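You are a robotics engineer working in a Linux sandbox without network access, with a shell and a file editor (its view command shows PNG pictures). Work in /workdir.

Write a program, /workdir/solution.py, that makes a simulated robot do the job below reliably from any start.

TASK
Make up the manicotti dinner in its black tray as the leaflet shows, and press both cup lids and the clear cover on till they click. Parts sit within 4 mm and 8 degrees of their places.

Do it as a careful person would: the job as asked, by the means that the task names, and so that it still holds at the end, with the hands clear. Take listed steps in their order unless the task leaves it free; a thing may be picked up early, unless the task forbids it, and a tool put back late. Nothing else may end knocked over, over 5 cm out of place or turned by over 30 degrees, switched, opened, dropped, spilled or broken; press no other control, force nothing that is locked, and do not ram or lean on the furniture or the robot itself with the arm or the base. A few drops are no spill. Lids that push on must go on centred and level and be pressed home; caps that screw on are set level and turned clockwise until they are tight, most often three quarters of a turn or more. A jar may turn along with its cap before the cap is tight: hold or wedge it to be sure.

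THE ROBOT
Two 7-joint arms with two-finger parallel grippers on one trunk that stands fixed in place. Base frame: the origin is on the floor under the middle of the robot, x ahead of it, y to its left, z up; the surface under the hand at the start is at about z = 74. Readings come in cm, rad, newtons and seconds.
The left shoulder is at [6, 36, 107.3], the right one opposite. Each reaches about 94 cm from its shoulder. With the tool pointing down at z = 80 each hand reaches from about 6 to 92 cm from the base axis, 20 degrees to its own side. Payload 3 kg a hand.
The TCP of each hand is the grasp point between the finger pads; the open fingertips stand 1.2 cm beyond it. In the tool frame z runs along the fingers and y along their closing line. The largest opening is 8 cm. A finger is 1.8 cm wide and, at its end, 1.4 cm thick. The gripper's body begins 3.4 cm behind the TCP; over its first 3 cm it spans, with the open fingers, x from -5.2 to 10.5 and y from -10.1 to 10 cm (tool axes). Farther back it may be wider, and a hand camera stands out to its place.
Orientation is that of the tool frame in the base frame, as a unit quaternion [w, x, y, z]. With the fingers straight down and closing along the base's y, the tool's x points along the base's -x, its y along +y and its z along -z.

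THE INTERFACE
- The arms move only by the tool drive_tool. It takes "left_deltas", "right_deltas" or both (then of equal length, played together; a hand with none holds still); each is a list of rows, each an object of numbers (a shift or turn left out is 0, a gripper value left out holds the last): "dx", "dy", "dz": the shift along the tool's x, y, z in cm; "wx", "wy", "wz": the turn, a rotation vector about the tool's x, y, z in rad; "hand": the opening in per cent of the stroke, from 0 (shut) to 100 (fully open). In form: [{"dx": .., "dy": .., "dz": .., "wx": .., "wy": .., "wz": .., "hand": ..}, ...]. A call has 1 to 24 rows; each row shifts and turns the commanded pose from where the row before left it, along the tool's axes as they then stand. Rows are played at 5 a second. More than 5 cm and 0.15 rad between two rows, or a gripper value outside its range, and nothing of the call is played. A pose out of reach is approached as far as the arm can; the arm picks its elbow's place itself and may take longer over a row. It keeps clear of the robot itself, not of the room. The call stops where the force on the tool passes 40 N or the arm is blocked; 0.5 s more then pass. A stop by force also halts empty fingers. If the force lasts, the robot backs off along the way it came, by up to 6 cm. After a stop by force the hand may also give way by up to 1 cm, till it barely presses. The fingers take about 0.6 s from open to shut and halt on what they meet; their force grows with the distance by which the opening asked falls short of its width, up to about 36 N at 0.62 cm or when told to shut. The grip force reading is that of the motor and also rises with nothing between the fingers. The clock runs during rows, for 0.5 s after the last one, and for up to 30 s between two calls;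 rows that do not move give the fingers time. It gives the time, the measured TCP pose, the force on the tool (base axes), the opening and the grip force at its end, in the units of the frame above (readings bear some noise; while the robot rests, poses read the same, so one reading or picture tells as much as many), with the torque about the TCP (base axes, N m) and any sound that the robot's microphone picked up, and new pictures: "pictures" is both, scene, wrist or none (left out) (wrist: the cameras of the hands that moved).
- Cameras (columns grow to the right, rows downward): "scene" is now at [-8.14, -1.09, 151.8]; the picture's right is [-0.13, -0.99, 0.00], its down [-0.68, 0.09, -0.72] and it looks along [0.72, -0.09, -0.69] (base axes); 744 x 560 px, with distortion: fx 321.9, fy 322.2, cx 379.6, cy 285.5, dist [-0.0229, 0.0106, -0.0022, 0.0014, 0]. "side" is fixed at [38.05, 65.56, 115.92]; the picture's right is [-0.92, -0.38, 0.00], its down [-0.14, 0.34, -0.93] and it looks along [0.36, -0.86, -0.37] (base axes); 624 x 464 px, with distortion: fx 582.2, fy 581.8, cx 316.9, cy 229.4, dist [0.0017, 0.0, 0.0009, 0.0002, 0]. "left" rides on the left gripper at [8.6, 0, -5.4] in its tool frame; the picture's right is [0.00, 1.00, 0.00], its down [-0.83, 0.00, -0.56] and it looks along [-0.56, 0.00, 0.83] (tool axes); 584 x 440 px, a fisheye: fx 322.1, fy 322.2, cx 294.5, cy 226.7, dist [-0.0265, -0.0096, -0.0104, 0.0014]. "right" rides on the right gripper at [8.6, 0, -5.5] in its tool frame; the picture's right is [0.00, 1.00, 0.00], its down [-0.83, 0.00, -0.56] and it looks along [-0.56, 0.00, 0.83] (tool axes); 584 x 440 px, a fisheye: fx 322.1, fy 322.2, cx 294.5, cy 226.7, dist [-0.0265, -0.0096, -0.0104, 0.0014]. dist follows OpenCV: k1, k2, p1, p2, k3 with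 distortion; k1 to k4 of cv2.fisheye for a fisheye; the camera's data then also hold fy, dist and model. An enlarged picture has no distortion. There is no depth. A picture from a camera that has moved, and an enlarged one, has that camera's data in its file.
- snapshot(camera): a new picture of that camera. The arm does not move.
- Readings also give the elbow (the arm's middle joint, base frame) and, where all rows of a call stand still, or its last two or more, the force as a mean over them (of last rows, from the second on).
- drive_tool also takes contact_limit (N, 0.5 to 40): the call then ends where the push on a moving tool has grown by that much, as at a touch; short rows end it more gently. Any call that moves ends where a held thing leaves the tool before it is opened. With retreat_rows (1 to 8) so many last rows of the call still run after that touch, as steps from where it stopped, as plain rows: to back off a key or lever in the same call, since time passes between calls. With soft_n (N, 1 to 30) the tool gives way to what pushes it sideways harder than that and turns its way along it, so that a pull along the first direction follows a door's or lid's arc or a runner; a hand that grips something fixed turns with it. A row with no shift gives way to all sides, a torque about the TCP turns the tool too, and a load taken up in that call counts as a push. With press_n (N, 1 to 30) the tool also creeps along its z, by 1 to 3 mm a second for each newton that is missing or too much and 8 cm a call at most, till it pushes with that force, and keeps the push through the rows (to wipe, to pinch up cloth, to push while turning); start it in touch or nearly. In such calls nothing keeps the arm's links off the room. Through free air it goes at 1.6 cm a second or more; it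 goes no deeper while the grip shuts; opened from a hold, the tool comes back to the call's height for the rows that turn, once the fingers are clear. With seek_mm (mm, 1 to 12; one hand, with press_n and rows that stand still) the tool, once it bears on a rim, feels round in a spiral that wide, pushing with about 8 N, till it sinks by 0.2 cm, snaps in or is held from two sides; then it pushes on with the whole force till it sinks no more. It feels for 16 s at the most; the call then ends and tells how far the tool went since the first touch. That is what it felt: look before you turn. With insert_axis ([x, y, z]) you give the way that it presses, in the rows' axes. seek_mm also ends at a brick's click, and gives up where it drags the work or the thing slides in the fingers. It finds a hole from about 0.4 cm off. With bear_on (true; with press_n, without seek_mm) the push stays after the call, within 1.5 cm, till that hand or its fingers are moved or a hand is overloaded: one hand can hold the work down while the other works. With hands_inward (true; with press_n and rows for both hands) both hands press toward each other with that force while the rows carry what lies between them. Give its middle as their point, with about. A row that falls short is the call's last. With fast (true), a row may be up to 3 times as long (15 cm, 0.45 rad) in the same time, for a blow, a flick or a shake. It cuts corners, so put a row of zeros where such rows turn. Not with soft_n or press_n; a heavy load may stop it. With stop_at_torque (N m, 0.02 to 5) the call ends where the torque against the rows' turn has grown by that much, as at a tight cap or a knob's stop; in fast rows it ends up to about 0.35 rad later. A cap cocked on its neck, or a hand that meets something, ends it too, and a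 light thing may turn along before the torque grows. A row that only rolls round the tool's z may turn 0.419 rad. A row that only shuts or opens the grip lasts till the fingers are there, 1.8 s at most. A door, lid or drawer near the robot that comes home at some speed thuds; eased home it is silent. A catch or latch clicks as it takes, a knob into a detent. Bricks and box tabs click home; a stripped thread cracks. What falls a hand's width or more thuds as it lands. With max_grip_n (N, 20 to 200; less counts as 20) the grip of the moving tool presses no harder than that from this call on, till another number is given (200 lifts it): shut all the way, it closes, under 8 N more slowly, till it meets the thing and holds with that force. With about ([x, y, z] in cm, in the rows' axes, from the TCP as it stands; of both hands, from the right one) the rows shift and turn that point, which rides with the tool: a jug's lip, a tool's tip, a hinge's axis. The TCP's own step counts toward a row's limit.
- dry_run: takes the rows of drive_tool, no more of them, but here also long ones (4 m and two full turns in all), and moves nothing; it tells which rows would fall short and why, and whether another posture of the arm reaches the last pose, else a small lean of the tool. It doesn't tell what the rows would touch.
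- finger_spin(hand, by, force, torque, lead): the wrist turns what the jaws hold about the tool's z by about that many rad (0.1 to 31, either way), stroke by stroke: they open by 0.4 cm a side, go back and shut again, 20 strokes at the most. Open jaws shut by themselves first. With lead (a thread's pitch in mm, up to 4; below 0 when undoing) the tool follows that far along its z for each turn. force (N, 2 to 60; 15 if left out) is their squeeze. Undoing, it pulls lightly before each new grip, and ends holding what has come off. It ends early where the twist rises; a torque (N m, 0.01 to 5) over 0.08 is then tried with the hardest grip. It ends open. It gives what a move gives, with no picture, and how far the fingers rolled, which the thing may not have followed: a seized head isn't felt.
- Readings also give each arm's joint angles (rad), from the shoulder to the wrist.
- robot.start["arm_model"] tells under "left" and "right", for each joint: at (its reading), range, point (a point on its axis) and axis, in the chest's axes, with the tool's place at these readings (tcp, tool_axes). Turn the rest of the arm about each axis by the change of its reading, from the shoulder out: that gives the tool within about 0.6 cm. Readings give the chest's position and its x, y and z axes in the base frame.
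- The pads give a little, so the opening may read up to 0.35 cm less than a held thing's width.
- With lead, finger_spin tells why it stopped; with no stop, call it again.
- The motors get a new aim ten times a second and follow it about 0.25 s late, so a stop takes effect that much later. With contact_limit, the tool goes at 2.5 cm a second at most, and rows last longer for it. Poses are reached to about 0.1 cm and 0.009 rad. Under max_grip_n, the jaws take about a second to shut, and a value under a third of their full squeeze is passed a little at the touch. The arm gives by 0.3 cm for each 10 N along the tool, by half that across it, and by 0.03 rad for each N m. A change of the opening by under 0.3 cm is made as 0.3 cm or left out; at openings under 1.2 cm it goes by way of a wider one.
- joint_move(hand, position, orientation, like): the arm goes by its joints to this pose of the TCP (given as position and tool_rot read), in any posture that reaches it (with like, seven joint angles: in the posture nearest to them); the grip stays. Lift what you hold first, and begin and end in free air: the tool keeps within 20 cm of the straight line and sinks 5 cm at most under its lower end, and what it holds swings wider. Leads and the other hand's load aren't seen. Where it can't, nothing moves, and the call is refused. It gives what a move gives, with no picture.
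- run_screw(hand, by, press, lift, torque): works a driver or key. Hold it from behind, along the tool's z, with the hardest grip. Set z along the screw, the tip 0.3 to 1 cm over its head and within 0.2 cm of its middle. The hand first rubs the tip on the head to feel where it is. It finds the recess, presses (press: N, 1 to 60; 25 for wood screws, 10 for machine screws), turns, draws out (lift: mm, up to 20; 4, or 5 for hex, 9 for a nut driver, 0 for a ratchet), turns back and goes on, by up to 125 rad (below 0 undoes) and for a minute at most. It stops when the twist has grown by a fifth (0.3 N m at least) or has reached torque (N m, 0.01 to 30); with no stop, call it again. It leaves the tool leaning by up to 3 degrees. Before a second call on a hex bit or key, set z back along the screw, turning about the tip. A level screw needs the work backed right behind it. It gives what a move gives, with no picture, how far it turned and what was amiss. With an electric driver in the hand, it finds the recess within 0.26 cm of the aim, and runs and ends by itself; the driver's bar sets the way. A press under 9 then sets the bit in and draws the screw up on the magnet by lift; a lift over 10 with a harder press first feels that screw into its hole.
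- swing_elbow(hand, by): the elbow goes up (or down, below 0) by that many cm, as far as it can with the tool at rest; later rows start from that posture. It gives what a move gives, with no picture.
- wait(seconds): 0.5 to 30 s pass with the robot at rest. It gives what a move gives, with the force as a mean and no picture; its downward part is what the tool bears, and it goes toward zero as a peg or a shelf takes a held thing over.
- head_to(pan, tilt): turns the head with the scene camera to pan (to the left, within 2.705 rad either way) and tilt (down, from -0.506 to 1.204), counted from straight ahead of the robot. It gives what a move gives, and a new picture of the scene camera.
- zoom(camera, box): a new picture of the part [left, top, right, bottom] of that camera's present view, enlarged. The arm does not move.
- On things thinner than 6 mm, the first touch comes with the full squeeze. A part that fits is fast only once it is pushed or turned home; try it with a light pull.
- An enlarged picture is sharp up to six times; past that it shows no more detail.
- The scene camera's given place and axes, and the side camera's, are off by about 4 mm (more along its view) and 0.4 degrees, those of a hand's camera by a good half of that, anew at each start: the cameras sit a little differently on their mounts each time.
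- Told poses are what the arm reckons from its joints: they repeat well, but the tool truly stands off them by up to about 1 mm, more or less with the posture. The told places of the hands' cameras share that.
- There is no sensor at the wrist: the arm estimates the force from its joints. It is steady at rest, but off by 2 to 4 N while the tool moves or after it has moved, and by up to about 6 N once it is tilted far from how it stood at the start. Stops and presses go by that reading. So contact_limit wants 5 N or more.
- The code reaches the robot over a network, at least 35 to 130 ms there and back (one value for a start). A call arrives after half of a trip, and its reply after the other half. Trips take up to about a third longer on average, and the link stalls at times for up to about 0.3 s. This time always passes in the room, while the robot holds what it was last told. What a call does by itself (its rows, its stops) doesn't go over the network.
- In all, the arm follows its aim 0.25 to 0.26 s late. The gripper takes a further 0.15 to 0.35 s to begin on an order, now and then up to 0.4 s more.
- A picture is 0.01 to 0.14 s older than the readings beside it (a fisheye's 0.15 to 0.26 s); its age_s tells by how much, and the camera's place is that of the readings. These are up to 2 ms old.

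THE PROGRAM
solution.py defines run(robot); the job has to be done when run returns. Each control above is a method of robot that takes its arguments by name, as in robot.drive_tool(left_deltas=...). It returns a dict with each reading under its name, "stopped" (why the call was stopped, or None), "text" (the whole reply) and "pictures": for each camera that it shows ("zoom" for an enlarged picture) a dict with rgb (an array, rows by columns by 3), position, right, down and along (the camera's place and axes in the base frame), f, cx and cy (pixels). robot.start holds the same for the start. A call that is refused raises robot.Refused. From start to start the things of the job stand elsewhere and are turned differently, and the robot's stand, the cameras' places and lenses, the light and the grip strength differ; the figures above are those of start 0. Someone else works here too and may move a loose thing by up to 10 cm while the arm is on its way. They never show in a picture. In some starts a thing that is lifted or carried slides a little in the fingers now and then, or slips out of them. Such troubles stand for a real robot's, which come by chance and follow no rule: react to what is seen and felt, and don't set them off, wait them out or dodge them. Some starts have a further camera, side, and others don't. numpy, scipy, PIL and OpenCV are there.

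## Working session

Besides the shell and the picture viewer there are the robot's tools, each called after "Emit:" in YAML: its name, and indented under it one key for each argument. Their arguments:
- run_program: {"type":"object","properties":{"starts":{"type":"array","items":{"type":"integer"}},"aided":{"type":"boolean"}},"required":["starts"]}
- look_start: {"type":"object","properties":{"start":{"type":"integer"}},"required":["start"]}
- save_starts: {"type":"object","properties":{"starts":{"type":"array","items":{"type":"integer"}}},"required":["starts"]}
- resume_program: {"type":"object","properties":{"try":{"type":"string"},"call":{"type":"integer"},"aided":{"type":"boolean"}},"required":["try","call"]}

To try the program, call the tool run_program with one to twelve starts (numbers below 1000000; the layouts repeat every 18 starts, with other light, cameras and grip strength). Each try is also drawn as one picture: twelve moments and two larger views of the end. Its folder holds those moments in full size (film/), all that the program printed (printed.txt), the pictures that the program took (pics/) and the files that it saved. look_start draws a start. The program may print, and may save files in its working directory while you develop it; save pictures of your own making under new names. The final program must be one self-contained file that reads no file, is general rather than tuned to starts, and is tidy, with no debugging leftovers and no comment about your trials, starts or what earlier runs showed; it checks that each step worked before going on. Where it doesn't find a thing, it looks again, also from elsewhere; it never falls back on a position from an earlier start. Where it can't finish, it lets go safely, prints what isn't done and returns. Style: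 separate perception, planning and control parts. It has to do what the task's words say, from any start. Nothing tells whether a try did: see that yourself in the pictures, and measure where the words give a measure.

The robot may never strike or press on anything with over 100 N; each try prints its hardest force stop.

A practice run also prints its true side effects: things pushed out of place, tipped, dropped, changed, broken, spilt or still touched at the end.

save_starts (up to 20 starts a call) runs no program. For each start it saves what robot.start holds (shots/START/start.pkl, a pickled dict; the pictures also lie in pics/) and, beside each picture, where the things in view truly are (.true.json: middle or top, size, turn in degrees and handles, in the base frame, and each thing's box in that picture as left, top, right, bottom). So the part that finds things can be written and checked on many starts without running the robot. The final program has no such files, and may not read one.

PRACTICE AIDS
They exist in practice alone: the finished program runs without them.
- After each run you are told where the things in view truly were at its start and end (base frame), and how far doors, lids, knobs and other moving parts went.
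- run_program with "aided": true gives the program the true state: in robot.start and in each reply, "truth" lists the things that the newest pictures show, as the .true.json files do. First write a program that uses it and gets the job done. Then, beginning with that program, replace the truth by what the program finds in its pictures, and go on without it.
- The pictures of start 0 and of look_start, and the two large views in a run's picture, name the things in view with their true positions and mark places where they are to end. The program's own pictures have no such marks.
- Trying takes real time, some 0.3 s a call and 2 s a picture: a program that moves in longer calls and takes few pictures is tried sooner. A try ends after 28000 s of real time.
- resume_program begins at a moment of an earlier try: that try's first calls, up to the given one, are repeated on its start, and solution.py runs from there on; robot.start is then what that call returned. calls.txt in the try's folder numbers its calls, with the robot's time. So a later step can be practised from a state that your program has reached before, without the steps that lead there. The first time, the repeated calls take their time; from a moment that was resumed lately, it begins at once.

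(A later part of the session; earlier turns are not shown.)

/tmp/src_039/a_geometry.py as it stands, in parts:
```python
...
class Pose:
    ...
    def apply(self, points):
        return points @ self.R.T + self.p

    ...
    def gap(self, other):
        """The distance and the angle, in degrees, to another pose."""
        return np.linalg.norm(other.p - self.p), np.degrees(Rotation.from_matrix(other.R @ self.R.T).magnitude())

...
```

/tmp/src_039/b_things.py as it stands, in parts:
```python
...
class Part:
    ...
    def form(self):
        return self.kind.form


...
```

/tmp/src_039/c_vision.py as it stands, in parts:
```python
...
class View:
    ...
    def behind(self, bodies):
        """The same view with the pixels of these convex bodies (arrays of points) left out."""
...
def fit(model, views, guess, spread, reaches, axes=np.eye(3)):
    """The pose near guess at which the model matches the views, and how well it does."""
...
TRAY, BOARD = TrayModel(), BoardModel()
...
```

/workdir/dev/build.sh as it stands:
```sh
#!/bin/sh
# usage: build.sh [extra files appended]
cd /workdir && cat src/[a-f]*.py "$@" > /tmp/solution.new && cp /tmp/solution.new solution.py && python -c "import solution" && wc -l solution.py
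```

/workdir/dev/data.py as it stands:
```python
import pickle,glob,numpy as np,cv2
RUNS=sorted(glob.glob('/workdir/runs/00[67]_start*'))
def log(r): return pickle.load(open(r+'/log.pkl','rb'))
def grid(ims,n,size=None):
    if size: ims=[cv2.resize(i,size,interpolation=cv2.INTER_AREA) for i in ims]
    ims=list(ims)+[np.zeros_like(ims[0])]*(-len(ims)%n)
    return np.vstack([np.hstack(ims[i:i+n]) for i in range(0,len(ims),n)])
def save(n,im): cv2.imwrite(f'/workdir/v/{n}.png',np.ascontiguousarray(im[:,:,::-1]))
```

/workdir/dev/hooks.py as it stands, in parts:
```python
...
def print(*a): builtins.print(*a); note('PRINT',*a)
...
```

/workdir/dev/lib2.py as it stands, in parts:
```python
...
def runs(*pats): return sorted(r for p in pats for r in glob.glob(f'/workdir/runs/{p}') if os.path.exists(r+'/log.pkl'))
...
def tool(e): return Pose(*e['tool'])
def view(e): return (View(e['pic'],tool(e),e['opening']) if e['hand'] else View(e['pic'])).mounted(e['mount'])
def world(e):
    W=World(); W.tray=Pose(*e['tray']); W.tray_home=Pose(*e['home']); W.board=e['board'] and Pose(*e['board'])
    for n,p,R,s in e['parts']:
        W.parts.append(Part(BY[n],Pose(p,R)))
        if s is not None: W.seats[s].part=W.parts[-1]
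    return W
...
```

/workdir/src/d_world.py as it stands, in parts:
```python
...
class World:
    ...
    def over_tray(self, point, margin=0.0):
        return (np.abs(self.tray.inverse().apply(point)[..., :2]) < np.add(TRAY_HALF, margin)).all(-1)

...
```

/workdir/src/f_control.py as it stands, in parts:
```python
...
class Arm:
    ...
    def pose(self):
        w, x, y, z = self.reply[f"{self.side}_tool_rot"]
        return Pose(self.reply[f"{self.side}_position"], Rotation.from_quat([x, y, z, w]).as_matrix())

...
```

Emit:
run_program:
  starts: [58,59,60,61,62,63]

```text
start 58: the program ran to its end; ended at 550 s after 376 calls; force stops 1, the hardest at 40 N; side effects: none; picture: runs/040_start58/film.png
truly, at the start (base frame, cm): frozen cheese manicotti middle [80.1, 26.9, 76.6], turned -89.0 degrees; frozen spinach manicotti middle [79.8, 16.5, 76.6], turned -96.0 degrees; frozen cheese manicotti middle [80.0, 21.7, 76.6], turned -90.0 degrees; frozen spinach manicotti middle [79.6, 11.3, 76.6], turned -94.0 degrees; frozen meatball middle [68.8, 26.2, 76.9], turned -92.0 degrees; frozen meatball middle [69.2, 19.4, 76.9], turned -42.0 degrees; frozen meatball middle [68.4, 12.7, 76.9], turned 8.0 degrees; marinara portion cup middle [60.4, 24.5, 77.0], turned -92.0 degrees; pesto portion cup middle [60.1, 14.9, 77.0], turned -92.0 degrees; portion cup lid middle [63.2, -8.7, 74.5], turned -89.0 degrees; portion cup lid middle [62.0, -26.3, 74.5], turned -123.0 degrees; dome cover middle [74.9, -48.6, 76.6], turned -20.0 degrees; prep board middle [72.1, 19.3, 74.6], turned -92.0 degrees; dinner tray middle [77.6, -14.0, 75.3], turned -90.0 degrees
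truly, at the end (base frame, cm): frozen cheese manicotti middle [80.1, 26.9, 76.6], turned -89.0 degrees; frozen spinach manicotti middle [79.8, 16.5, 76.6], turned -96.0 degrees; frozen cheese manicotti middle [80.0, 21.7, 76.6], turned -90.0 degrees; frozen spinach manicotti middle [83.9, -1.2, 76.8], turned -100.0 degrees; frozen meatball middle [68.8, 26.2, 76.9], turned -92.0 degrees; frozen meatball middle [69.2, 19.4, 76.9], turned -42.0 degrees; frozen meatball middle [68.4, 12.7, 76.9], turned 8.0 degrees; marinara portion cup middle [60.4, 24.5, 77.0], turned -92.0 degrees; pesto portion cup middle [60.1, 14.9, 77.0], turned -92.0 degrees; portion cup lid middle [63.2, -8.7, 74.5], turned -89.0 degrees; portion cup lid middle [62.0, -26.3, 74.5], turned -123.0 degrees; dome cover middle [74.9, -48.6, 76.6], turned -20.0 degrees
spinach manicotti for the slot 4: the fingers missed the part
spinach manicotti for the slot 4: the fingers came down on something
spinach manicotti for the slot 4: the fingers came down on something
spinach manicotti for the slot 4: the fingers came down on something
spinach manicotti for the slot 4: the fingers came down on something
spinach manicotti for the slot 4: the fingers came down on something
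spinach manicotti for the slot 4: the fingers came down on something
spinach manicotti for the slot 4: the fingers came down on something
spinach manicotti for the slot 4: the fingers came down on something
spinach manicotti for the slot 4: the fingers came down on something
spinach manicotti for the slot 4: the fingers came down on something
spinach manicotti for the slot 4: the fingers came down on something
spinach manicotti for the slot 4: the fingers came down on something
spinach manicotti for the slot 4: the fingers came down on something
spinach manicotti for the slot 4: the fingers came down on something
Giving up: no spinach manicotti could be set in the slot 4 (Unfinished).
Not done: spinach manicotti (slot 4), cheese manicotti (slot 3), spinach manicotti (slot 2), cheese manicotti (slot 1), meatball (round pocket 3), meatball (round pocket 2), meatball (round pocket 1), marinara cup (back cup pocket), pesto cup (front cup pocket), cup lid (top of the marinara cup), cup lid (top of the pesto cup), clear cover (tray's rim)

start 59: the program ran to its end; ended at 642 s after 422 calls; force stops 0; side effects: none; picture: runs/040_start59/film.png
truly, at the start (base frame, cm): frozen cheese manicotti middle [84.8, 27.8, 76.6], turned -79.0 degrees; frozen spinach manicotti middle [86.2, 17.5, 76.6], turned -86.0 degrees; frozen cheese manicotti middle [85.5, 22.7, 76.6], turned -80.0 degrees; frozen spinach manicotti middle [87.0, 12.4, 76.6], turned -84.0 degrees; frozen meatball middle [73.7, 25.2, 76.9], turned -82.0 degrees; frozen meatball middle [75.3, 18.6, 76.9], turned -32.0 degrees; frozen meatball middle [75.7, 11.8, 76.9], turned 18.0 degrees; marinara portion cup middle [65.8, 22.1, 77.0], turned -82.0 degrees; pesto portion cup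 middle [67.2, 12.6, 77.0], turned -82.0 degrees; portion cup lid middle [59.5, -7.6, 74.5], turned -93.0 degrees; portion cup lid middle [61.6, -27.2, 74.5], turned -119.0 degrees; dome cover middle [77.4, -46.2, 76.6], turned 3.0 degrees; dinner tray middle [77.6, -14.0, 75.3], turned -90.0 degrees; prep board middle [78.2, 19.0, 74.6], turned -82.0 degrees
truly, at the end (base frame, cm): frozen cheese manicotti middle [80.2, -3.7, 75.8], turned 90.0 degrees; frozen spinach manicotti middle [80.2, -8.4, 75.8], turned -90.0 degrees; frozen cheese manicotti middle [80.2, -13.0, 75.8], turned -90.0 degrees; frozen spinach manicotti middle [80.2, -17.6, 75.8], turned -90.0 degrees; frozen meatball middle [72.3, -4.5, 76.1], turned -97.0 degrees; frozen meatball middle [72.3, -10.6, 76.1], turned -47.0 degrees; frozen meatball middle [72.3, -16.7, 76.1], turned 18.0 degrees; marinara portion cup middle [81.9, -23.4, 76.2], turned -113.0 degrees; pesto portion cup middle [73.7, -23.4, 76.2], turned -99.0 degrees; portion cup lid middle [73.7, -23.4, 77.9], turned -78.0 degrees; portion cup lid middle [81.9, -23.4, 77.9], turned -104.0 degrees; dome cover middle [77.7, -14.0, 78.6], turned -90.0 degrees
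cheese manicotti for the slot 3: the part slipped out of the fingers
The dinner is made up; lids and cover clicked home.

start 60: the program ran to its end; ended at 685 s after 440 calls; force stops 0; side effects: none; picture: runs/040_start60/film.png
truly, at the start (base frame, cm): frozen cheese manicotti middle [83.0, 30.0, 76.6], turned -71.0 degrees; frozen spinach manicotti middle [85.8, 20.0, 76.6], turned -78.0 degrees; frozen cheese manicotti middle [84.4, 25.0, 76.6], turned -72.0 degrees; frozen spinach manicotti middle [87.2, 15.0, 76.6], turned -76.0 degrees; frozen meatball middle [72.4, 25.9, 76.9], turned -74.0 degrees; frozen meatball middle [74.8, 19.5, 76.9], turned -24.0 degrees; frozen meatball middle [76.1, 12.8, 76.9], turned 26.0 degrees; marinara portion cup middle [64.9, 21.7, 77.0], turned -74.0 degrees; pesto portion cup middle [67.5, 12.5, 77.0], turned -74.0 degrees; portion cup lid middle [60.8, -7.1, 74.5], turned -60.0 degrees; portion cup lid middle [62.4, -24.0, 74.5], turned -92.0 degrees; dome cover middle [73.0, -44.9, 76.6], turned -7.0 degrees; prep board middle [77.6, 20.3, 74.6], turned -74.0 degrees; dinner tray middle [77.6, -14.0, 75.3], turned -90.0 degrees
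truly, at the end (base frame, cm): frozen cheese manicotti middle [80.2, -12.8, 75.8], turned -89.0 degrees; frozen spinach manicotti middle [80.3, -8.3, 75.8], turned -90.0 degrees; frozen cheese manicotti middle [80.3, -3.6, 75.8], turned -90.0 degrees; frozen spinach manicotti middle [80.4, -17.4, 75.8], turned -90.0 degrees; frozen meatball middle [72.3, -4.4, 76.1], turned -89.0 degrees; frozen meatball middle [72.3, -10.5, 76.2], turned -39.0 degrees; frozen meatball middle [72.3, -16.6, 76.1], turned 26.0 degrees; marinara portion cup middle [81.9, -23.3, 76.2], turned -132.0 degrees; pesto portion cup middle [73.7, -23.3, 76.2], turned -89.0 degrees; portion cup lid middle [73.7, -23.3, 77.9], turned -45.0 degrees; portion cup lid middle [81.9, -23.3, 77.9], turned -80.0 degrees; dome cover middle [77.7, -13.9, 78.6], turned -90.0 degrees
spinach manicotti for the slot 2: the part slipped out of the fingers
The dinner is made up; lids and cover clicked home.

start 61: the program ran to its end; ended at 573 s after 376 calls; force stops 0; side effects: none; picture: runs/040_start61/film.png
truly, at the start (base frame, cm): frozen cheese manicotti middle [82.1, 24.4, 76.6], turned -95.0 degrees; frozen spinach manicotti middle [80.6, 14.1, 76.6], turned -102.0 degrees; frozen cheese manicotti middle [81.4, 19.3, 76.6], turned -96.0 degrees; frozen spinach manicotti middle [79.9, 9.0, 76.6], turned -100.0 degrees; frozen meatball middle [70.8, 25.1, 76.9], turned -98.0 degrees; frozen meatball middle [70.4, 18.2, 76.9], turned -48.0 degrees; frozen meatball middle [68.9, 11.6, 76.9], turned 2.0 degrees; marinara portion cup middle [62.3, 24.3, 77.0], turned -98.0 degrees; pesto portion cup middle [60.9, 14.8, 77.0], turned -98.0 degrees; portion cup lid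 middle [61.1, -13.9, 74.5], turned -80.0 degrees; portion cup lid middle [61.8, -25.3, 74.5], turned -88.0 degrees; dome cover middle [80.0, -47.3, 76.6], turned 21.0 degrees; prep board middle [73.3, 17.8, 74.6], turned -98.0 degrees; dinner tray middle [77.6, -14.0, 75.3], turned -90.0 degrees
truly, at the end (base frame, cm): frozen cheese manicotti middle [80.3, -3.7, 75.8], turned -90.0 degrees; frozen spinach manicotti middle [80.3, -8.4, 75.8], turned -90.0 degrees; frozen cheese manicotti middle [80.3, -13.0, 75.8], turned -90.0 degrees; frozen spinach manicotti middle [80.2, -17.5, 75.8], turned -90.0 degrees; frozen meatball middle [72.3, -4.4, 76.1], turned -128.0 degrees; frozen meatball middle [72.3, -10.5, 76.1], turned -33.0 degrees; frozen meatball middle [72.3, -16.6, 76.1], turned 16.0 degrees; marinara portion cup middle [81.8, -23.3, 76.2], turned -127.0 degrees; pesto portion cup middle [73.6, -23.4, 76.2], turned -113.0 degrees; portion cup lid middle [73.6, -23.4, 77.9], turned -66.0 degrees; portion cup lid middle [81.8, -23.3, 77.9], turned -71.0 degrees; dome cover middle [77.7, -13.9, 78.6], turned -90.0 degrees
The dinner is made up; lids and cover clicked home.

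start 62: the program ran to its end; ended at 569 s after 382 calls; force stops 0; side effects: none; picture: runs/040_start62/film.png
truly, at the start (base frame, cm): frozen cheese manicotti middle [82.0, 26.4, 76.6], turned -89.0 degrees; frozen spinach manicotti middle [81.7, 16.0, 76.6], turned -96.0 degrees; frozen cheese manicotti middle [81.8, 21.2, 76.6], turned -90.0 degrees; frozen spinach manicotti middle [81.5, 10.8, 76.6], turned -94.0 degrees; frozen meatball middle [70.7, 25.7, 76.9], turned -92.0 degrees; frozen meatball middle [71.1, 18.9, 76.9], turned -42.0 degrees; frozen meatball middle [70.3, 12.1, 76.9], turned 8.0 degrees; marinara portion cup middle [62.3, 23.9, 77.0], turned -92.0 degrees; pesto portion cup middle [62.0, 14.3, 77.0], turned -92.0 degrees; portion cup lid middle [61.8, -14.4, 74.5], turned -97.0 degrees; portion cup lid middle [60.8, -25.0, 74.5], turned -97.0 degrees; dome cover middle [81.8, -45.7, 76.6], turned 13.0 degrees; dinner tray middle [77.6, -14.0, 75.3], turned -90.0 degrees; prep board middle [74.0, 18.8, 74.6], turned -92.0 degrees
truly, at the end (base frame, cm): frozen cheese manicotti middle [80.2, -3.6, 75.8], turned -90.0 degrees; frozen spinach manicotti middle [80.3, -8.2, 75.8], turned -90.0 degrees; frozen cheese manicotti middle [80.3, -12.8, 75.8], turned -90.0 degrees; frozen spinach manicotti middle [80.3, -17.4, 75.8], turned -90.0 degrees; frozen meatball middle [72.3, -4.4, 76.1], turned -105.0 degrees; frozen meatball middle [72.3, -10.5, 76.2], turned -57.0 degrees; frozen meatball middle [72.3, -16.6, 76.2], turned 8.0 degrees; marinara portion cup middle [81.8, -23.3, 76.2], turned -120.0 degrees; pesto portion cup middle [73.6, -23.3, 76.2], turned -107.0 degrees; portion cup lid middle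 [73.6, -23.3, 77.9], turned -82.0 degrees; portion cup lid middle [81.8, -23.3, 77.9], turned -81.0 degrees; dome cover middle [77.7, -13.9, 78.6], turned -90.0 degrees
The dinner is made up; lids and cover clicked home.

start 63: the program ran to its end; ended at 583 s after 381 calls; force stops 0; side effects: none; picture: runs/040_start63/film.png
truly, at the start (base frame, cm): frozen cheese manicotti middle [83.8, 26.0, 76.6], turned -86.0 degrees; frozen spinach manicotti middle [84.1, 15.6, 76.6], turned -93.0 degrees; frozen cheese manicotti middle [84.0, 20.8, 76.6], turned -87.0 degrees; frozen spinach manicotti middle [84.2, 10.4, 76.6], turned -91.0 degrees; frozen meatball middle [72.6, 24.7, 76.9], turned -89.0 degrees; frozen meatball middle [73.3, 17.9, 76.9], turned -39.0 degrees; frozen meatball middle [72.9, 11.1, 76.9], turned 11.0 degrees; marinara portion cup middle [64.3, 22.5, 77.0], turned -89.0 degrees; pesto portion cup middle [64.6, 12.9, 77.0], turned -89.0 degrees; portion cup lid middle [60.9, -10.0, 74.5], turned -103.0 degrees; portion cup lid middle [61.5, -26.0, 74.5], turned -69.0 degrees; dome cover middle [79.7, -48.9, 76.6], turned -14.0 degrees; prep board middle [76.2, 18.0, 74.6], turned -89.0 degrees; dinner tray middle [77.6, -14.0, 75.3], turned -90.0 degrees
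truly, at the end (base frame, cm): frozen cheese manicotti middle [80.3, -12.9, 75.8], turned -90.0 degrees; frozen spinach manicotti middle [80.2, -8.2, 75.8], turned -92.0 degrees; frozen cheese manicotti middle [80.3, -3.7, 75.8], turned -90.0 degrees; frozen spinach manicotti middle [80.2, -17.5, 75.8], turned -90.0 degrees; frozen meatball middle [72.3, -4.4, 76.1], turned -104.0 degrees; frozen meatball middle [72.3, -10.5, 76.1], turned -50.0 degrees; frozen meatball middle [72.3, -16.6, 76.1], turned -3.0 degrees; marinara portion cup middle [81.8, -23.3, 76.2], turned -103.0 degrees; pesto portion cup middle [73.5, -23.3, 76.2], turned -104.0 degrees; portion cup lid middle [73.5, -23.3, 77.9], turned -88.0 degrees; portion cup lid middle [81.8, -23.3, 77.9], turned -53.0 degrees; dome cover middle [77.7, -13.9, 78.6], turned -90.0 degrees
The dinner is made up; lids and cover clicked home.
```

```bash
cd /workdir && sed -n 26,110p runs/040_start58/calls.txt | awk '{printf "%s:%s:%s ", $1,$2,$4}'; echo; ls runs/040_start58/pics/*.png | xargs -n1 basename | sed -n 17,50p | tr '\n' ' '
```

```text
26:41.4:drive_tool 27:42.5:head_to 28:42.5:zoom 29:42.6:zoom 30:42.7:zoom 31:50.9:drive_tool 32:51.9:wait 33:52.0:snapshot 34:53.3:drive_tool 35:54.4:wait 36:54.4:snapshot 37:55.5:drive_tool 38:57.4:drive_tool 39:60.6:drive_tool 40:62.1:drive_tool 41:66.1:drive_tool 42:67.1:wait 43:67.2:snapshot 44:68.0:drive_tool 45:70.2:drive_tool 46:71.1:drive_tool 47:73.2:drive_tool 48:74.5:drive_tool 49:75.7:drive_tool 50:76.4:drive_tool 51:78.3:drive_tool 52:79.4:wait 53:79.4:snapshot 54:84.1:drive_tool 55:88.2:drive_tool 56:89.3:wait 57:89.3:snapshot 58:90.6:drive_tool 59:91.6:wait 60:91.7:snapshot 61:93.0:drive_tool 62:94.4:drive_tool 63:97.3:drive_tool 64:98.2:drive_tool 65:100.0:drive_tool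 66:101.5:drive_tool 67:105.5:drive_tool 68:106.9:drive_tool 69:107.9:head_to 70:108.0:zoom 71:108.0:zoom 72:108.1:zoom 73:116.1:drive_tool 74:117.1:wait 75:117.2:snapshot 76:118.7:drive_tool 77:119.7:wait 78:119.8:snapshot 79:120.8:drive_tool 80:122.2:drive_tool 81:124.7:drive_tool 82:125.9:drive_tool 83:126.9:drive_tool 84:128.3:drive_tool 85:129.3:drive_tool 86:130.8:drive_tool 87:132.0:drive_tool 88:133.0:drive_tool 89:136.7:drive_tool 90:138.1:drive_tool 91:139.1:head_to 92:139.2:zoom 93:139.2:zoom 94:139.3:zoom 95:147.3:drive_tool 96:148.4:wait 97:148.4:snapshot 98:149.7:drive_tool 99:150.7:wait 100:150.8:snapshot 101:151.8:drive_tool 102:153.2:drive_tool 103:155.7:drive_tool 104:156.9:drive_tool 105:157.9:drive_tool 106:159.3:drive_tool 107:160.2:drive_tool 108:161.6:drive_tool 109:162.8:drive_tool 110:163.7:drive_tool 
034_zoom.png 035_zoom.png 039_left.png 042_left.png 051_left.png 063_left.png 069_right.png 072_right.png 084_scene.png 085_zoom.png 086_zoom.png 087_zoom.png 091_right.png 094_right.png 109_scene.png 110_zoom.png 111_zoom.png 112_zoom.png 116_right.png 119_right.png 134_scene.png 135_zoom.png 136_zoom.png 137_zoom.png 141_right.png 144_right.png 159_scene.png 160_zoom.png 161_zoom.png 162_zoom.png 165_right.png 169_right.png 183_scene.png 184_zoom.png 
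```

View /workdir/runs/040_start58/film.png

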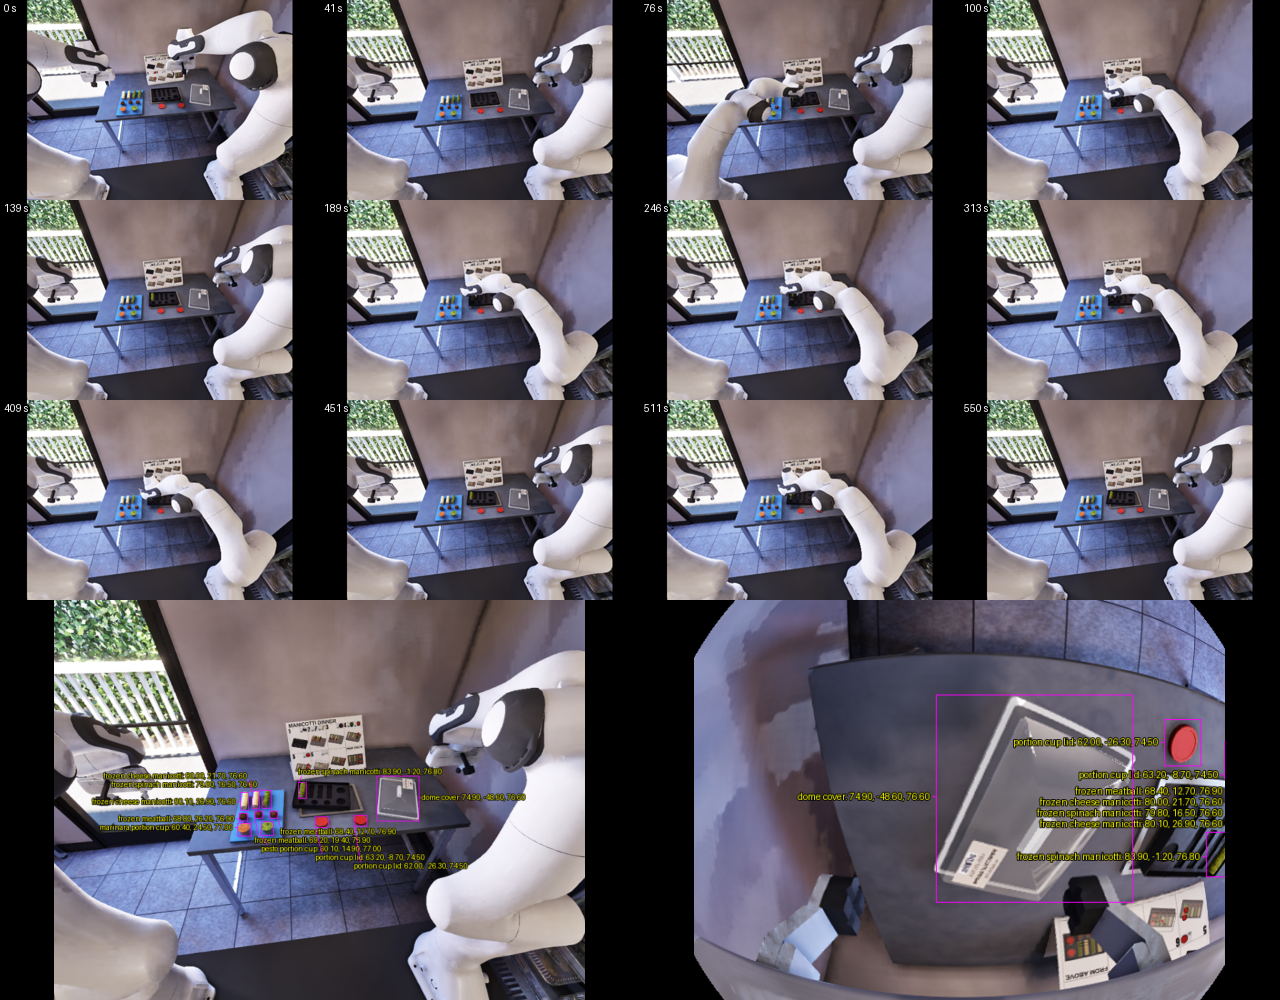

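```bash
cd /workdir/runs/040_start58/pics && python - <<'E'
import cv2,numpy as np
N=['051_left','063_left','072_right','086_zoom','094_right','111_zoom']
I=[]
for n in N:
    im=cv2.resize(cv2.imread(n+'.png'),(584,440)); cv2.putText(im,n,(5,25),0,0.8,(0,255,255),2); I.append(im)
cv2.imwrite('/tmp/c1.png',np.vstack([np.hstack(I[:3]),np.hstack(I[3:])]))
E
```

```text
(no output)
```

View /tmp/c1.png

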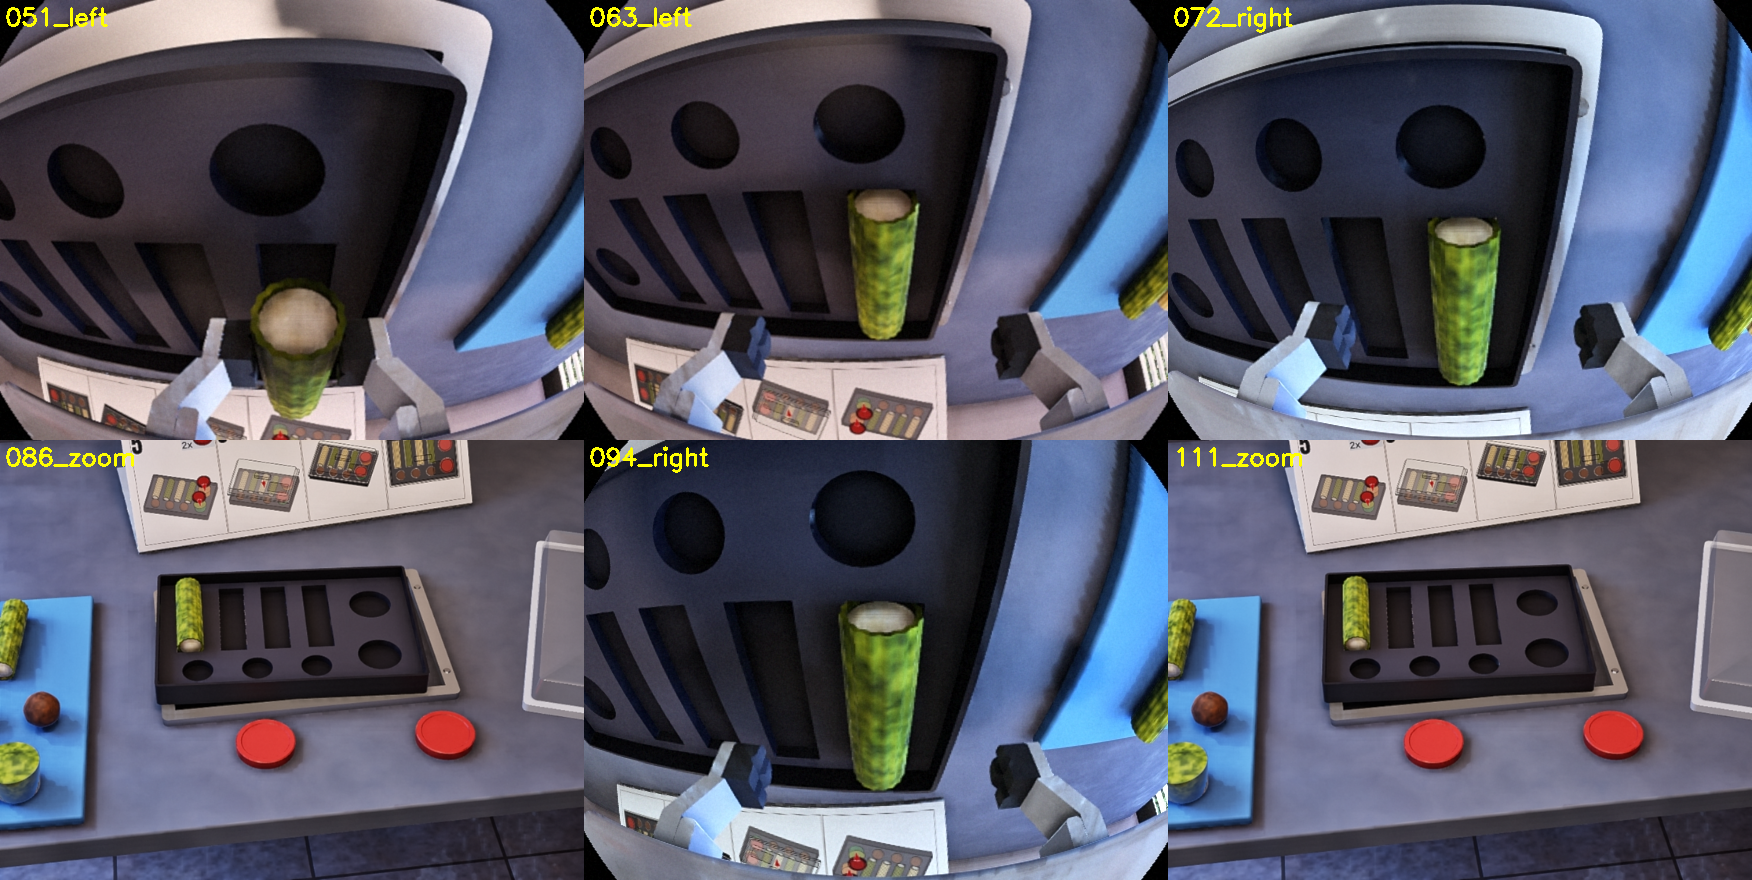

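```bash
cd /workdir && cat > dev/peek.py <<'E'

def run(robot):
    s=robot.start
    print({k:s[k] for k in ('time_s','right_position','right_tool_rot','right_wrist_force','right_grip_width','right_grasp_force','stopped')})
    print([l for l in s['text'].split('\n') if not l.startswith(('time_s','left_','right_','chest','head'))])
    r=robot.snapshot(camera='right')
    print([(t['name'],t['centre'],t['yaw'],t.get('tilt')) for t in r.get('truth',[]) if 'tray' in t['name'] or ('spinach' in t['name'] and t['centre'][1]<3)])
E
dev/build.sh dev/peek.py
```

```text
1804 solution.py
```

Emit:
resume_program:
  try: "040_start58"
  call: 63
  aided: true

```text
start 58: the program ran to its end; ended at 97 s after 1 calls; force stops 0; side effects: dinner tray is still touched; picture: runs/041_start58/film.png
truly, at the start (base frame, cm): frozen cheese manicotti middle [80.1, 26.9, 76.6], turned -89.0 degrees; frozen spinach manicotti middle [79.8, 16.5, 76.6], turned -96.0 degrees; frozen cheese manicotti middle [80.0, 21.7, 76.6], turned -90.0 degrees; frozen spinach manicotti middle [79.6, 11.3, 76.6], turned -94.0 degrees; frozen meatball middle [68.8, 26.2, 76.9], turned -92.0 degrees; frozen meatball middle [69.2, 19.4, 76.9], turned -42.0 degrees; frozen meatball middle [68.4, 12.7, 76.9], turned 8.0 degrees; marinara portion cup middle [60.4, 24.5, 77.0], turned -92.0 degrees; pesto portion cup middle [60.1, 14.9, 77.0], turned -92.0 degrees; portion cup lid middle [63.2, -8.7, 74.5], turned -89.0 degrees; portion cup lid middle [62.0, -26.3, 74.5], turned -123.0 degrees; dome cover middle [74.9, -48.6, 76.6], turned -20.0 degrees; prep board middle [72.1, 19.3, 74.6], turned -92.0 degrees; dinner tray middle [77.6, -14.0, 75.3], turned -90.0 degrees
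truly, at the end (base frame, cm): frozen cheese manicotti middle [80.1, 26.9, 76.6], turned -89.0 degrees; frozen spinach manicotti middle [79.8, 16.5, 76.6], turned -96.0 degrees; frozen cheese manicotti middle [80.0, 21.7, 76.6], turned -90.0 degrees; frozen spinach manicotti middle [80.2, -3.6, 75.7], turned -90.0 degrees; frozen meatball middle [68.8, 26.2, 76.9], turned -92.0 degrees; frozen meatball middle [69.2, 19.4, 76.9], turned -42.0 degrees; frozen meatball middle [68.4, 12.7, 76.9], turned 8.0 degrees; marinara portion cup middle [60.4, 24.5, 77.0], turned -92.0 degrees; pesto portion cup middle [60.1, 14.9, 77.0], turned -92.0 degrees; portion cup lid middle [63.2, -8.7, 74.5], turned -89.0 degrees; portion cup lid middle [62.0, -26.3, 74.5], turned -123.0 degrees; dome cover middle [74.9, -48.6, 76.6], turned -20.0 degrees; dinner tray middle [77.7, -13.9, 75.3], turned -90.0 degrees; prep board middle [72.1, 19.3, 74.6], turned -92.0 degrees; manicotti dinner leaflet middle [107.8, -17.2, 87.3], turned -83.0 degrees
{'time_s': 97.3, 'right_position': [80.15, -3.61, 76.61], 'right_tool_rot': [0.104, 0.004, 0.995, -0.001], 'right_wrist_force': [-0.7, 0.4, 2.8], 'right_grip_width': 3.14, 'right_grasp_force': 0.1, 'stopped': None}
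["right joints allow a turn about the tool's z of: [1.745, -4.363]"]
[('frozen spinach manicotti', [80.2, -3.6, 75.7], -90.0, 0), ('dinner tray', [77.7, -13.9, 75.3], -90.0, 0)]
```

Emit:
resume_program:
  try: "040_start58"
  call: 64
  aided: true

```text
start 58: the program ran to its end; ended at 98 s after 1 calls; force stops 1, the hardest at 40 N; side effects: none; picture: runs/042_start58/film.png
truly, at the start (base frame, cm): frozen cheese manicotti middle [80.1, 26.9, 76.6], turned -89.0 degrees; frozen spinach manicotti middle [79.8, 16.5, 76.6], turned -96.0 degrees; frozen cheese manicotti middle [80.0, 21.7, 76.6], turned -90.0 degrees; frozen spinach manicotti middle [79.6, 11.3, 76.6], turned -94.0 degrees; frozen meatball middle [68.8, 26.2, 76.9], turned -92.0 degrees; frozen meatball middle [69.2, 19.4, 76.9], turned -42.0 degrees; frozen meatball middle [68.4, 12.7, 76.9], turned 8.0 degrees; marinara portion cup middle [60.4, 24.5, 77.0], turned -92.0 degrees; pesto portion cup middle [60.1, 14.9, 77.0], turned -92.0 degrees; portion cup lid middle [63.2, -8.7, 74.5], turned -89.0 degrees; portion cup lid middle [62.0, -26.3, 74.5], turned -123.0 degrees; dome cover middle [74.9, -48.6, 76.6], turned -20.0 degrees; prep board middle [72.1, 19.3, 74.6], turned -92.0 degrees; dinner tray middle [77.6, -14.0, 75.3], turned -90.0 degrees
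truly, at the end (base frame, cm): frozen cheese manicotti middle [80.1, 26.9, 76.6], turned -89.0 degrees; frozen spinach manicotti middle [79.8, 16.5, 76.6], turned -96.0 degrees; frozen cheese manicotti middle [80.0, 21.7, 76.6], turned -90.0 degrees; frozen spinach manicotti middle [80.2, -3.6, 75.8], turned -90.0 degrees; frozen meatball middle [68.8, 26.2, 76.9], turned -92.0 degrees; frozen meatball middle [69.2, 19.4, 76.9], turned -42.0 degrees; frozen meatball middle [68.4, 12.7, 76.9], turned 8.0 degrees; marinara portion cup middle [60.4, 24.5, 77.0], turned -92.0 degrees; pesto portion cup middle [60.1, 14.9, 77.0], turned -92.0 degrees; portion cup lid middle [63.2, -8.7, 74.5], turned -89.0 degrees; portion cup lid middle [62.0, -26.3, 74.5], turned -123.0 degrees; dome cover middle [74.9, -48.6, 76.6], turned -20.0 degrees; dinner tray middle [77.7, -13.9, 75.3], turned -90.0 degrees; prep board middle [72.1, 19.3, 74.6], turned -92.0 degrees; manicotti dinner leaflet middle [107.8, -17.2, 87.3], turned -83.0 degrees
{'time_s': 98.2, 'right_position': [80.12, -3.93, 76.63], 'right_tool_rot': [0.103, 0.004, 0.995, -0.001], 'right_wrist_force': [-2.4, -2.1, 2.2], 'right_grip_width': 4.09, 'right_grasp_force': 0.0, 'stopped': 'stopped in row 1 (right hand): the force on the tool passed its limit at 40 N (the readings are from after the stop); the commanded pose is now the measured one'}
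["right joints allow a turn about the tool's z of: [1.745, -4.363]", 'stops so far: 1, the hardest at 40 N', 'stopped in row 1 (right hand): the force on the tool passed its limit at 40 N (the readings are from after the stop); the commanded pose is now the measured one']
[('frozen spinach manicotti', [80.2, -3.6, 75.8], -90.0, 0), ('dinner tray', [77.7, -13.9, 75.3], -90.0, 0)]
```

Emit:
resume_program:
  try: "040_start58"
  call: 65
  aided: true

```text
start 58: the program ran to its end; ended at 100 s after 1 calls; force stops 1, the hardest at 40 N; side effects: dinner tray is still touched; picture: runs/043_start58/film.png
truly, at the start (base frame, cm): frozen cheese manicotti middle [80.1, 26.9, 76.6], turned -89.0 degrees; frozen spinach manicotti middle [79.8, 16.5, 76.6], turned -96.0 degrees; frozen cheese manicotti middle [80.0, 21.7, 76.6], turned -90.0 degrees; frozen spinach manicotti middle [79.6, 11.3, 76.6], turned -94.0 degrees; frozen meatball middle [68.8, 26.2, 76.9], turned -92.0 degrees; frozen meatball middle [69.2, 19.4, 76.9], turned -42.0 degrees; frozen meatball middle [68.4, 12.7, 76.9], turned 8.0 degrees; marinara portion cup middle [60.4, 24.5, 77.0], turned -92.0 degrees; pesto portion cup middle [60.1, 14.9, 77.0], turned -92.0 degrees; portion cup lid middle [63.2, -8.7, 74.5], turned -89.0 degrees; portion cup lid middle [62.0, -26.3, 74.5], turned -123.0 degrees; dome cover middle [74.9, -48.6, 76.6], turned -20.0 degrees; prep board middle [72.1, 19.3, 74.6], turned -92.0 degrees; dinner tray middle [77.6, -14.0, 75.3], turned -90.0 degrees
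truly, at the end (base frame, cm): frozen cheese manicotti middle [80.1, 26.9, 76.6], turned -89.0 degrees; frozen spinach manicotti middle [79.8, 16.5, 76.6], turned -96.0 degrees; frozen cheese manicotti middle [80.0, 21.7, 76.6], turned -90.0 degrees; frozen spinach manicotti middle [80.2, -3.7, 75.8], turned -90.0 degrees; frozen meatball middle [68.8, 26.2, 76.9], turned -92.0 degrees; frozen meatball middle [69.2, 19.4, 76.9], turned -42.0 degrees; frozen meatball middle [68.4, 12.7, 76.9], turned 8.0 degrees; marinara portion cup middle [60.4, 24.5, 77.0], turned -92.0 degrees; pesto portion cup middle [60.1, 14.9, 77.0], turned -92.0 degrees; portion cup lid middle [63.2, -8.7, 74.5], turned -89.0 degrees; portion cup lid middle [62.0, -26.3, 74.5], turned -123.0 degrees; dome cover middle [74.9, -48.6, 76.6], turned -20.0 degrees; dinner tray middle [77.7, -13.9, 75.3], turned -90.0 degrees; prep board middle [72.1, 19.3, 74.6], turned -92.0 degrees; manicotti dinner leaflet middle [107.8, -17.2, 87.3], turned -83.0 degrees
{'time_s': 100.0, 'right_position': [80.14, -4.13, 76.62], 'right_tool_rot': [0.104, 0.003, 0.995, 0.0], 'right_wrist_force': [-1.5, -1.8, 2.0], 'right_grip_width': 4.48, 'right_grasp_force': 0.0, 'stopped': None}
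["right joints allow a turn about the tool's z of: [1.745, -4.363]", 'stops so far: 1, the hardest at 40 N']
[('frozen spinach manicotti', [80.2, -3.7, 75.8], -90.0, 0), ('dinner tray', [77.7, -13.9, 75.3], -90.0, 0)]
```

Emit:
resume_program:
  try: "040_start58"
  call: 66
  aided: true

```text
start 58: the program ran to its end; ended at 102 s after 1 calls; force stops 1, the hardest at 40 N; side effects: none; picture: runs/044_start58/film.png
truly, at the start (base frame, cm): frozen cheese manicotti middle [80.1, 26.9, 76.6], turned -89.0 degrees; frozen spinach manicotti middle [79.8, 16.5, 76.6], turned -96.0 degrees; frozen cheese manicotti middle [80.0, 21.7, 76.6], turned -90.0 degrees; frozen spinach manicotti middle [79.6, 11.3, 76.6], turned -94.0 degrees; frozen meatball middle [68.8, 26.2, 76.9], turned -92.0 degrees; frozen meatball middle [69.2, 19.4, 76.9], turned -42.0 degrees; frozen meatball middle [68.4, 12.7, 76.9], turned 8.0 degrees; marinara portion cup middle [60.4, 24.5, 77.0], turned -92.0 degrees; pesto portion cup middle [60.1, 14.9, 77.0], turned -92.0 degrees; portion cup lid middle [63.2, -8.7, 74.5], turned -89.0 degrees; portion cup lid middle [62.0, -26.3, 74.5], turned -123.0 degrees; dome cover middle [74.9, -48.6, 76.6], turned -20.0 degrees; prep board middle [72.1, 19.3, 74.6], turned -92.0 degrees; dinner tray middle [77.6, -14.0, 75.3], turned -90.0 degrees
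truly, at the end (base frame, cm): frozen cheese manicotti middle [80.1, 26.9, 76.6], turned -89.0 degrees; frozen spinach manicotti middle [79.8, 16.5, 76.6], turned -96.0 degrees; frozen cheese manicotti middle [80.0, 21.7, 76.6], turned -90.0 degrees; frozen spinach manicotti middle [80.6, -2.6, 76.8], turned -92.0 degrees; frozen meatball middle [68.8, 26.2, 76.9], turned -92.0 degrees; frozen meatball middle [69.2, 19.4, 76.9], turned -42.0 degrees; frozen meatball middle [68.4, 12.7, 76.9], turned 8.0 degrees; marinara portion cup middle [60.4, 24.5, 77.0], turned -92.0 degrees; pesto portion cup middle [60.1, 14.9, 77.0], turned -92.0 degrees; portion cup lid middle [63.2, -8.7, 74.5], turned -89.0 degrees; portion cup lid middle [62.0, -26.3, 74.5], turned -123.0 degrees; dome cover middle [74.9, -48.6, 76.6], turned -20.0 degrees; dinner tray middle [77.4, -12.7, 76.3], turned -94.0 degrees; prep board middle [72.1, 19.3, 74.6], turned -92.0 degrees; manicotti dinner leaflet middle [107.8, -17.2, 87.3], turned -83.0 degrees
{'time_s': 101.5, 'right_position': [80.07, -3.69, 83.93], 'right_tool_rot': [0.104, 0.003, 0.995, 0.0], 'right_wrist_force': [0.1, 1.2, -0.2], 'right_grip_width': 4.54, 'right_grasp_force': 0.1, 'stopped': None}
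["right joints allow a turn about the tool's z of: [1.745, -4.363]", 'stops so far: 1, the hardest at 40 N']
[('frozen spinach manicotti', [80.6, -2.6, 76.8], -92.0, 6), ('dinner tray', [77.4, -12.7, 76.3], -94.0, 0)]
```

```bash
cd /workdir && cat > /tmp/t1.py <<'E'
exec(open('/workdir/dev/lib2.py').read())
R=runs('033_*','035_*','038_*','034_start43','034_start39')
Q=[];H=[]
for r in R:
    L=log(r)
    for i,e in enumerate(L):
        if e['tray'] is None: continue
        if e['tag']=='check' and e['hand'] and not any(n=='clear cover' and abs(p[1]+14)<2 for n,p,_,_ in e['parts']):
            W=world(e); v=view(e)
            if not W.over_tray(tool(e).p): continue
            t,q=fit(TRAY,[v.behind([p.pose.apply(p.form.skin) for p in W.parts])],W.tray_home,[0.1,0.1,0.08,0.003,0.003,0.004],(0.5,0.3,0.2,0.12))
            Q.append((q,r[-11:],i,t.gap(W.tray_home)))
        if e['tag']=='survey' and 'region' in e and abs(e['region'][0][1]+13)<1:
            W=world(e); v=view(e)
            t,q=fit(TRAY,[v.behind([s.part.pose.apply(s.part.form.skin) for s in W.seats if s.part])],W.tray_home,[0.1,0.1,0.08,0.003,0.003,0.004],(0.5,0.3,0.2,0.12))
            H.append((q,r[-11:],i,t.gap(W.tray_home),sum(s.part is not None for s in W.seats)))
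for A in (Q,H):
    A.sort(); print(len(A),np.percentile([a[0] for a in A],[0,1,5,50]),'max gap',np.max([a[3] for a in A],0))
    for a in A[:6]: print('  %.2f'%a[0],a[1],a[2],np.round(a[3],2),a[4:])
E
OPENBLAS_NUM_THREADS=1 timeout 550 python /tmp/t1.py
```

```text
271 [0.44 0.47 0.6  0.92] max gap [0.29 0.44]
  0.44 033_start47 73 [0.07 0.01] ()
  0.44 033_start43 71 [0.02 0.02] ()
  0.44 035_start43 86 [0.01 0.02] ()
  0.48 033_start36 67 [0.03 0.02] ()
  0.48 033_start39 106 [0.02 0.02] ()
  0.48 035_start36 94 [0.01 0.01] ()
62 [0.6  0.66 0.86 0.92] max gap [0.1  0.22]
  0.60 035_start39 87 [0.01 0.02] (8,)
  0.70 033_start39 112 [0.06 0.02] (11,)
  0.72 035_start28 65 [0.04 0.02] (7,)
  0.86 035_start43 70 [0.06 0.05] (8,)
  0.86 035_start43 76 [0.07 0.06] (8,)
  0.86 035_start39 81 [0.01 0.02] (8,)
```

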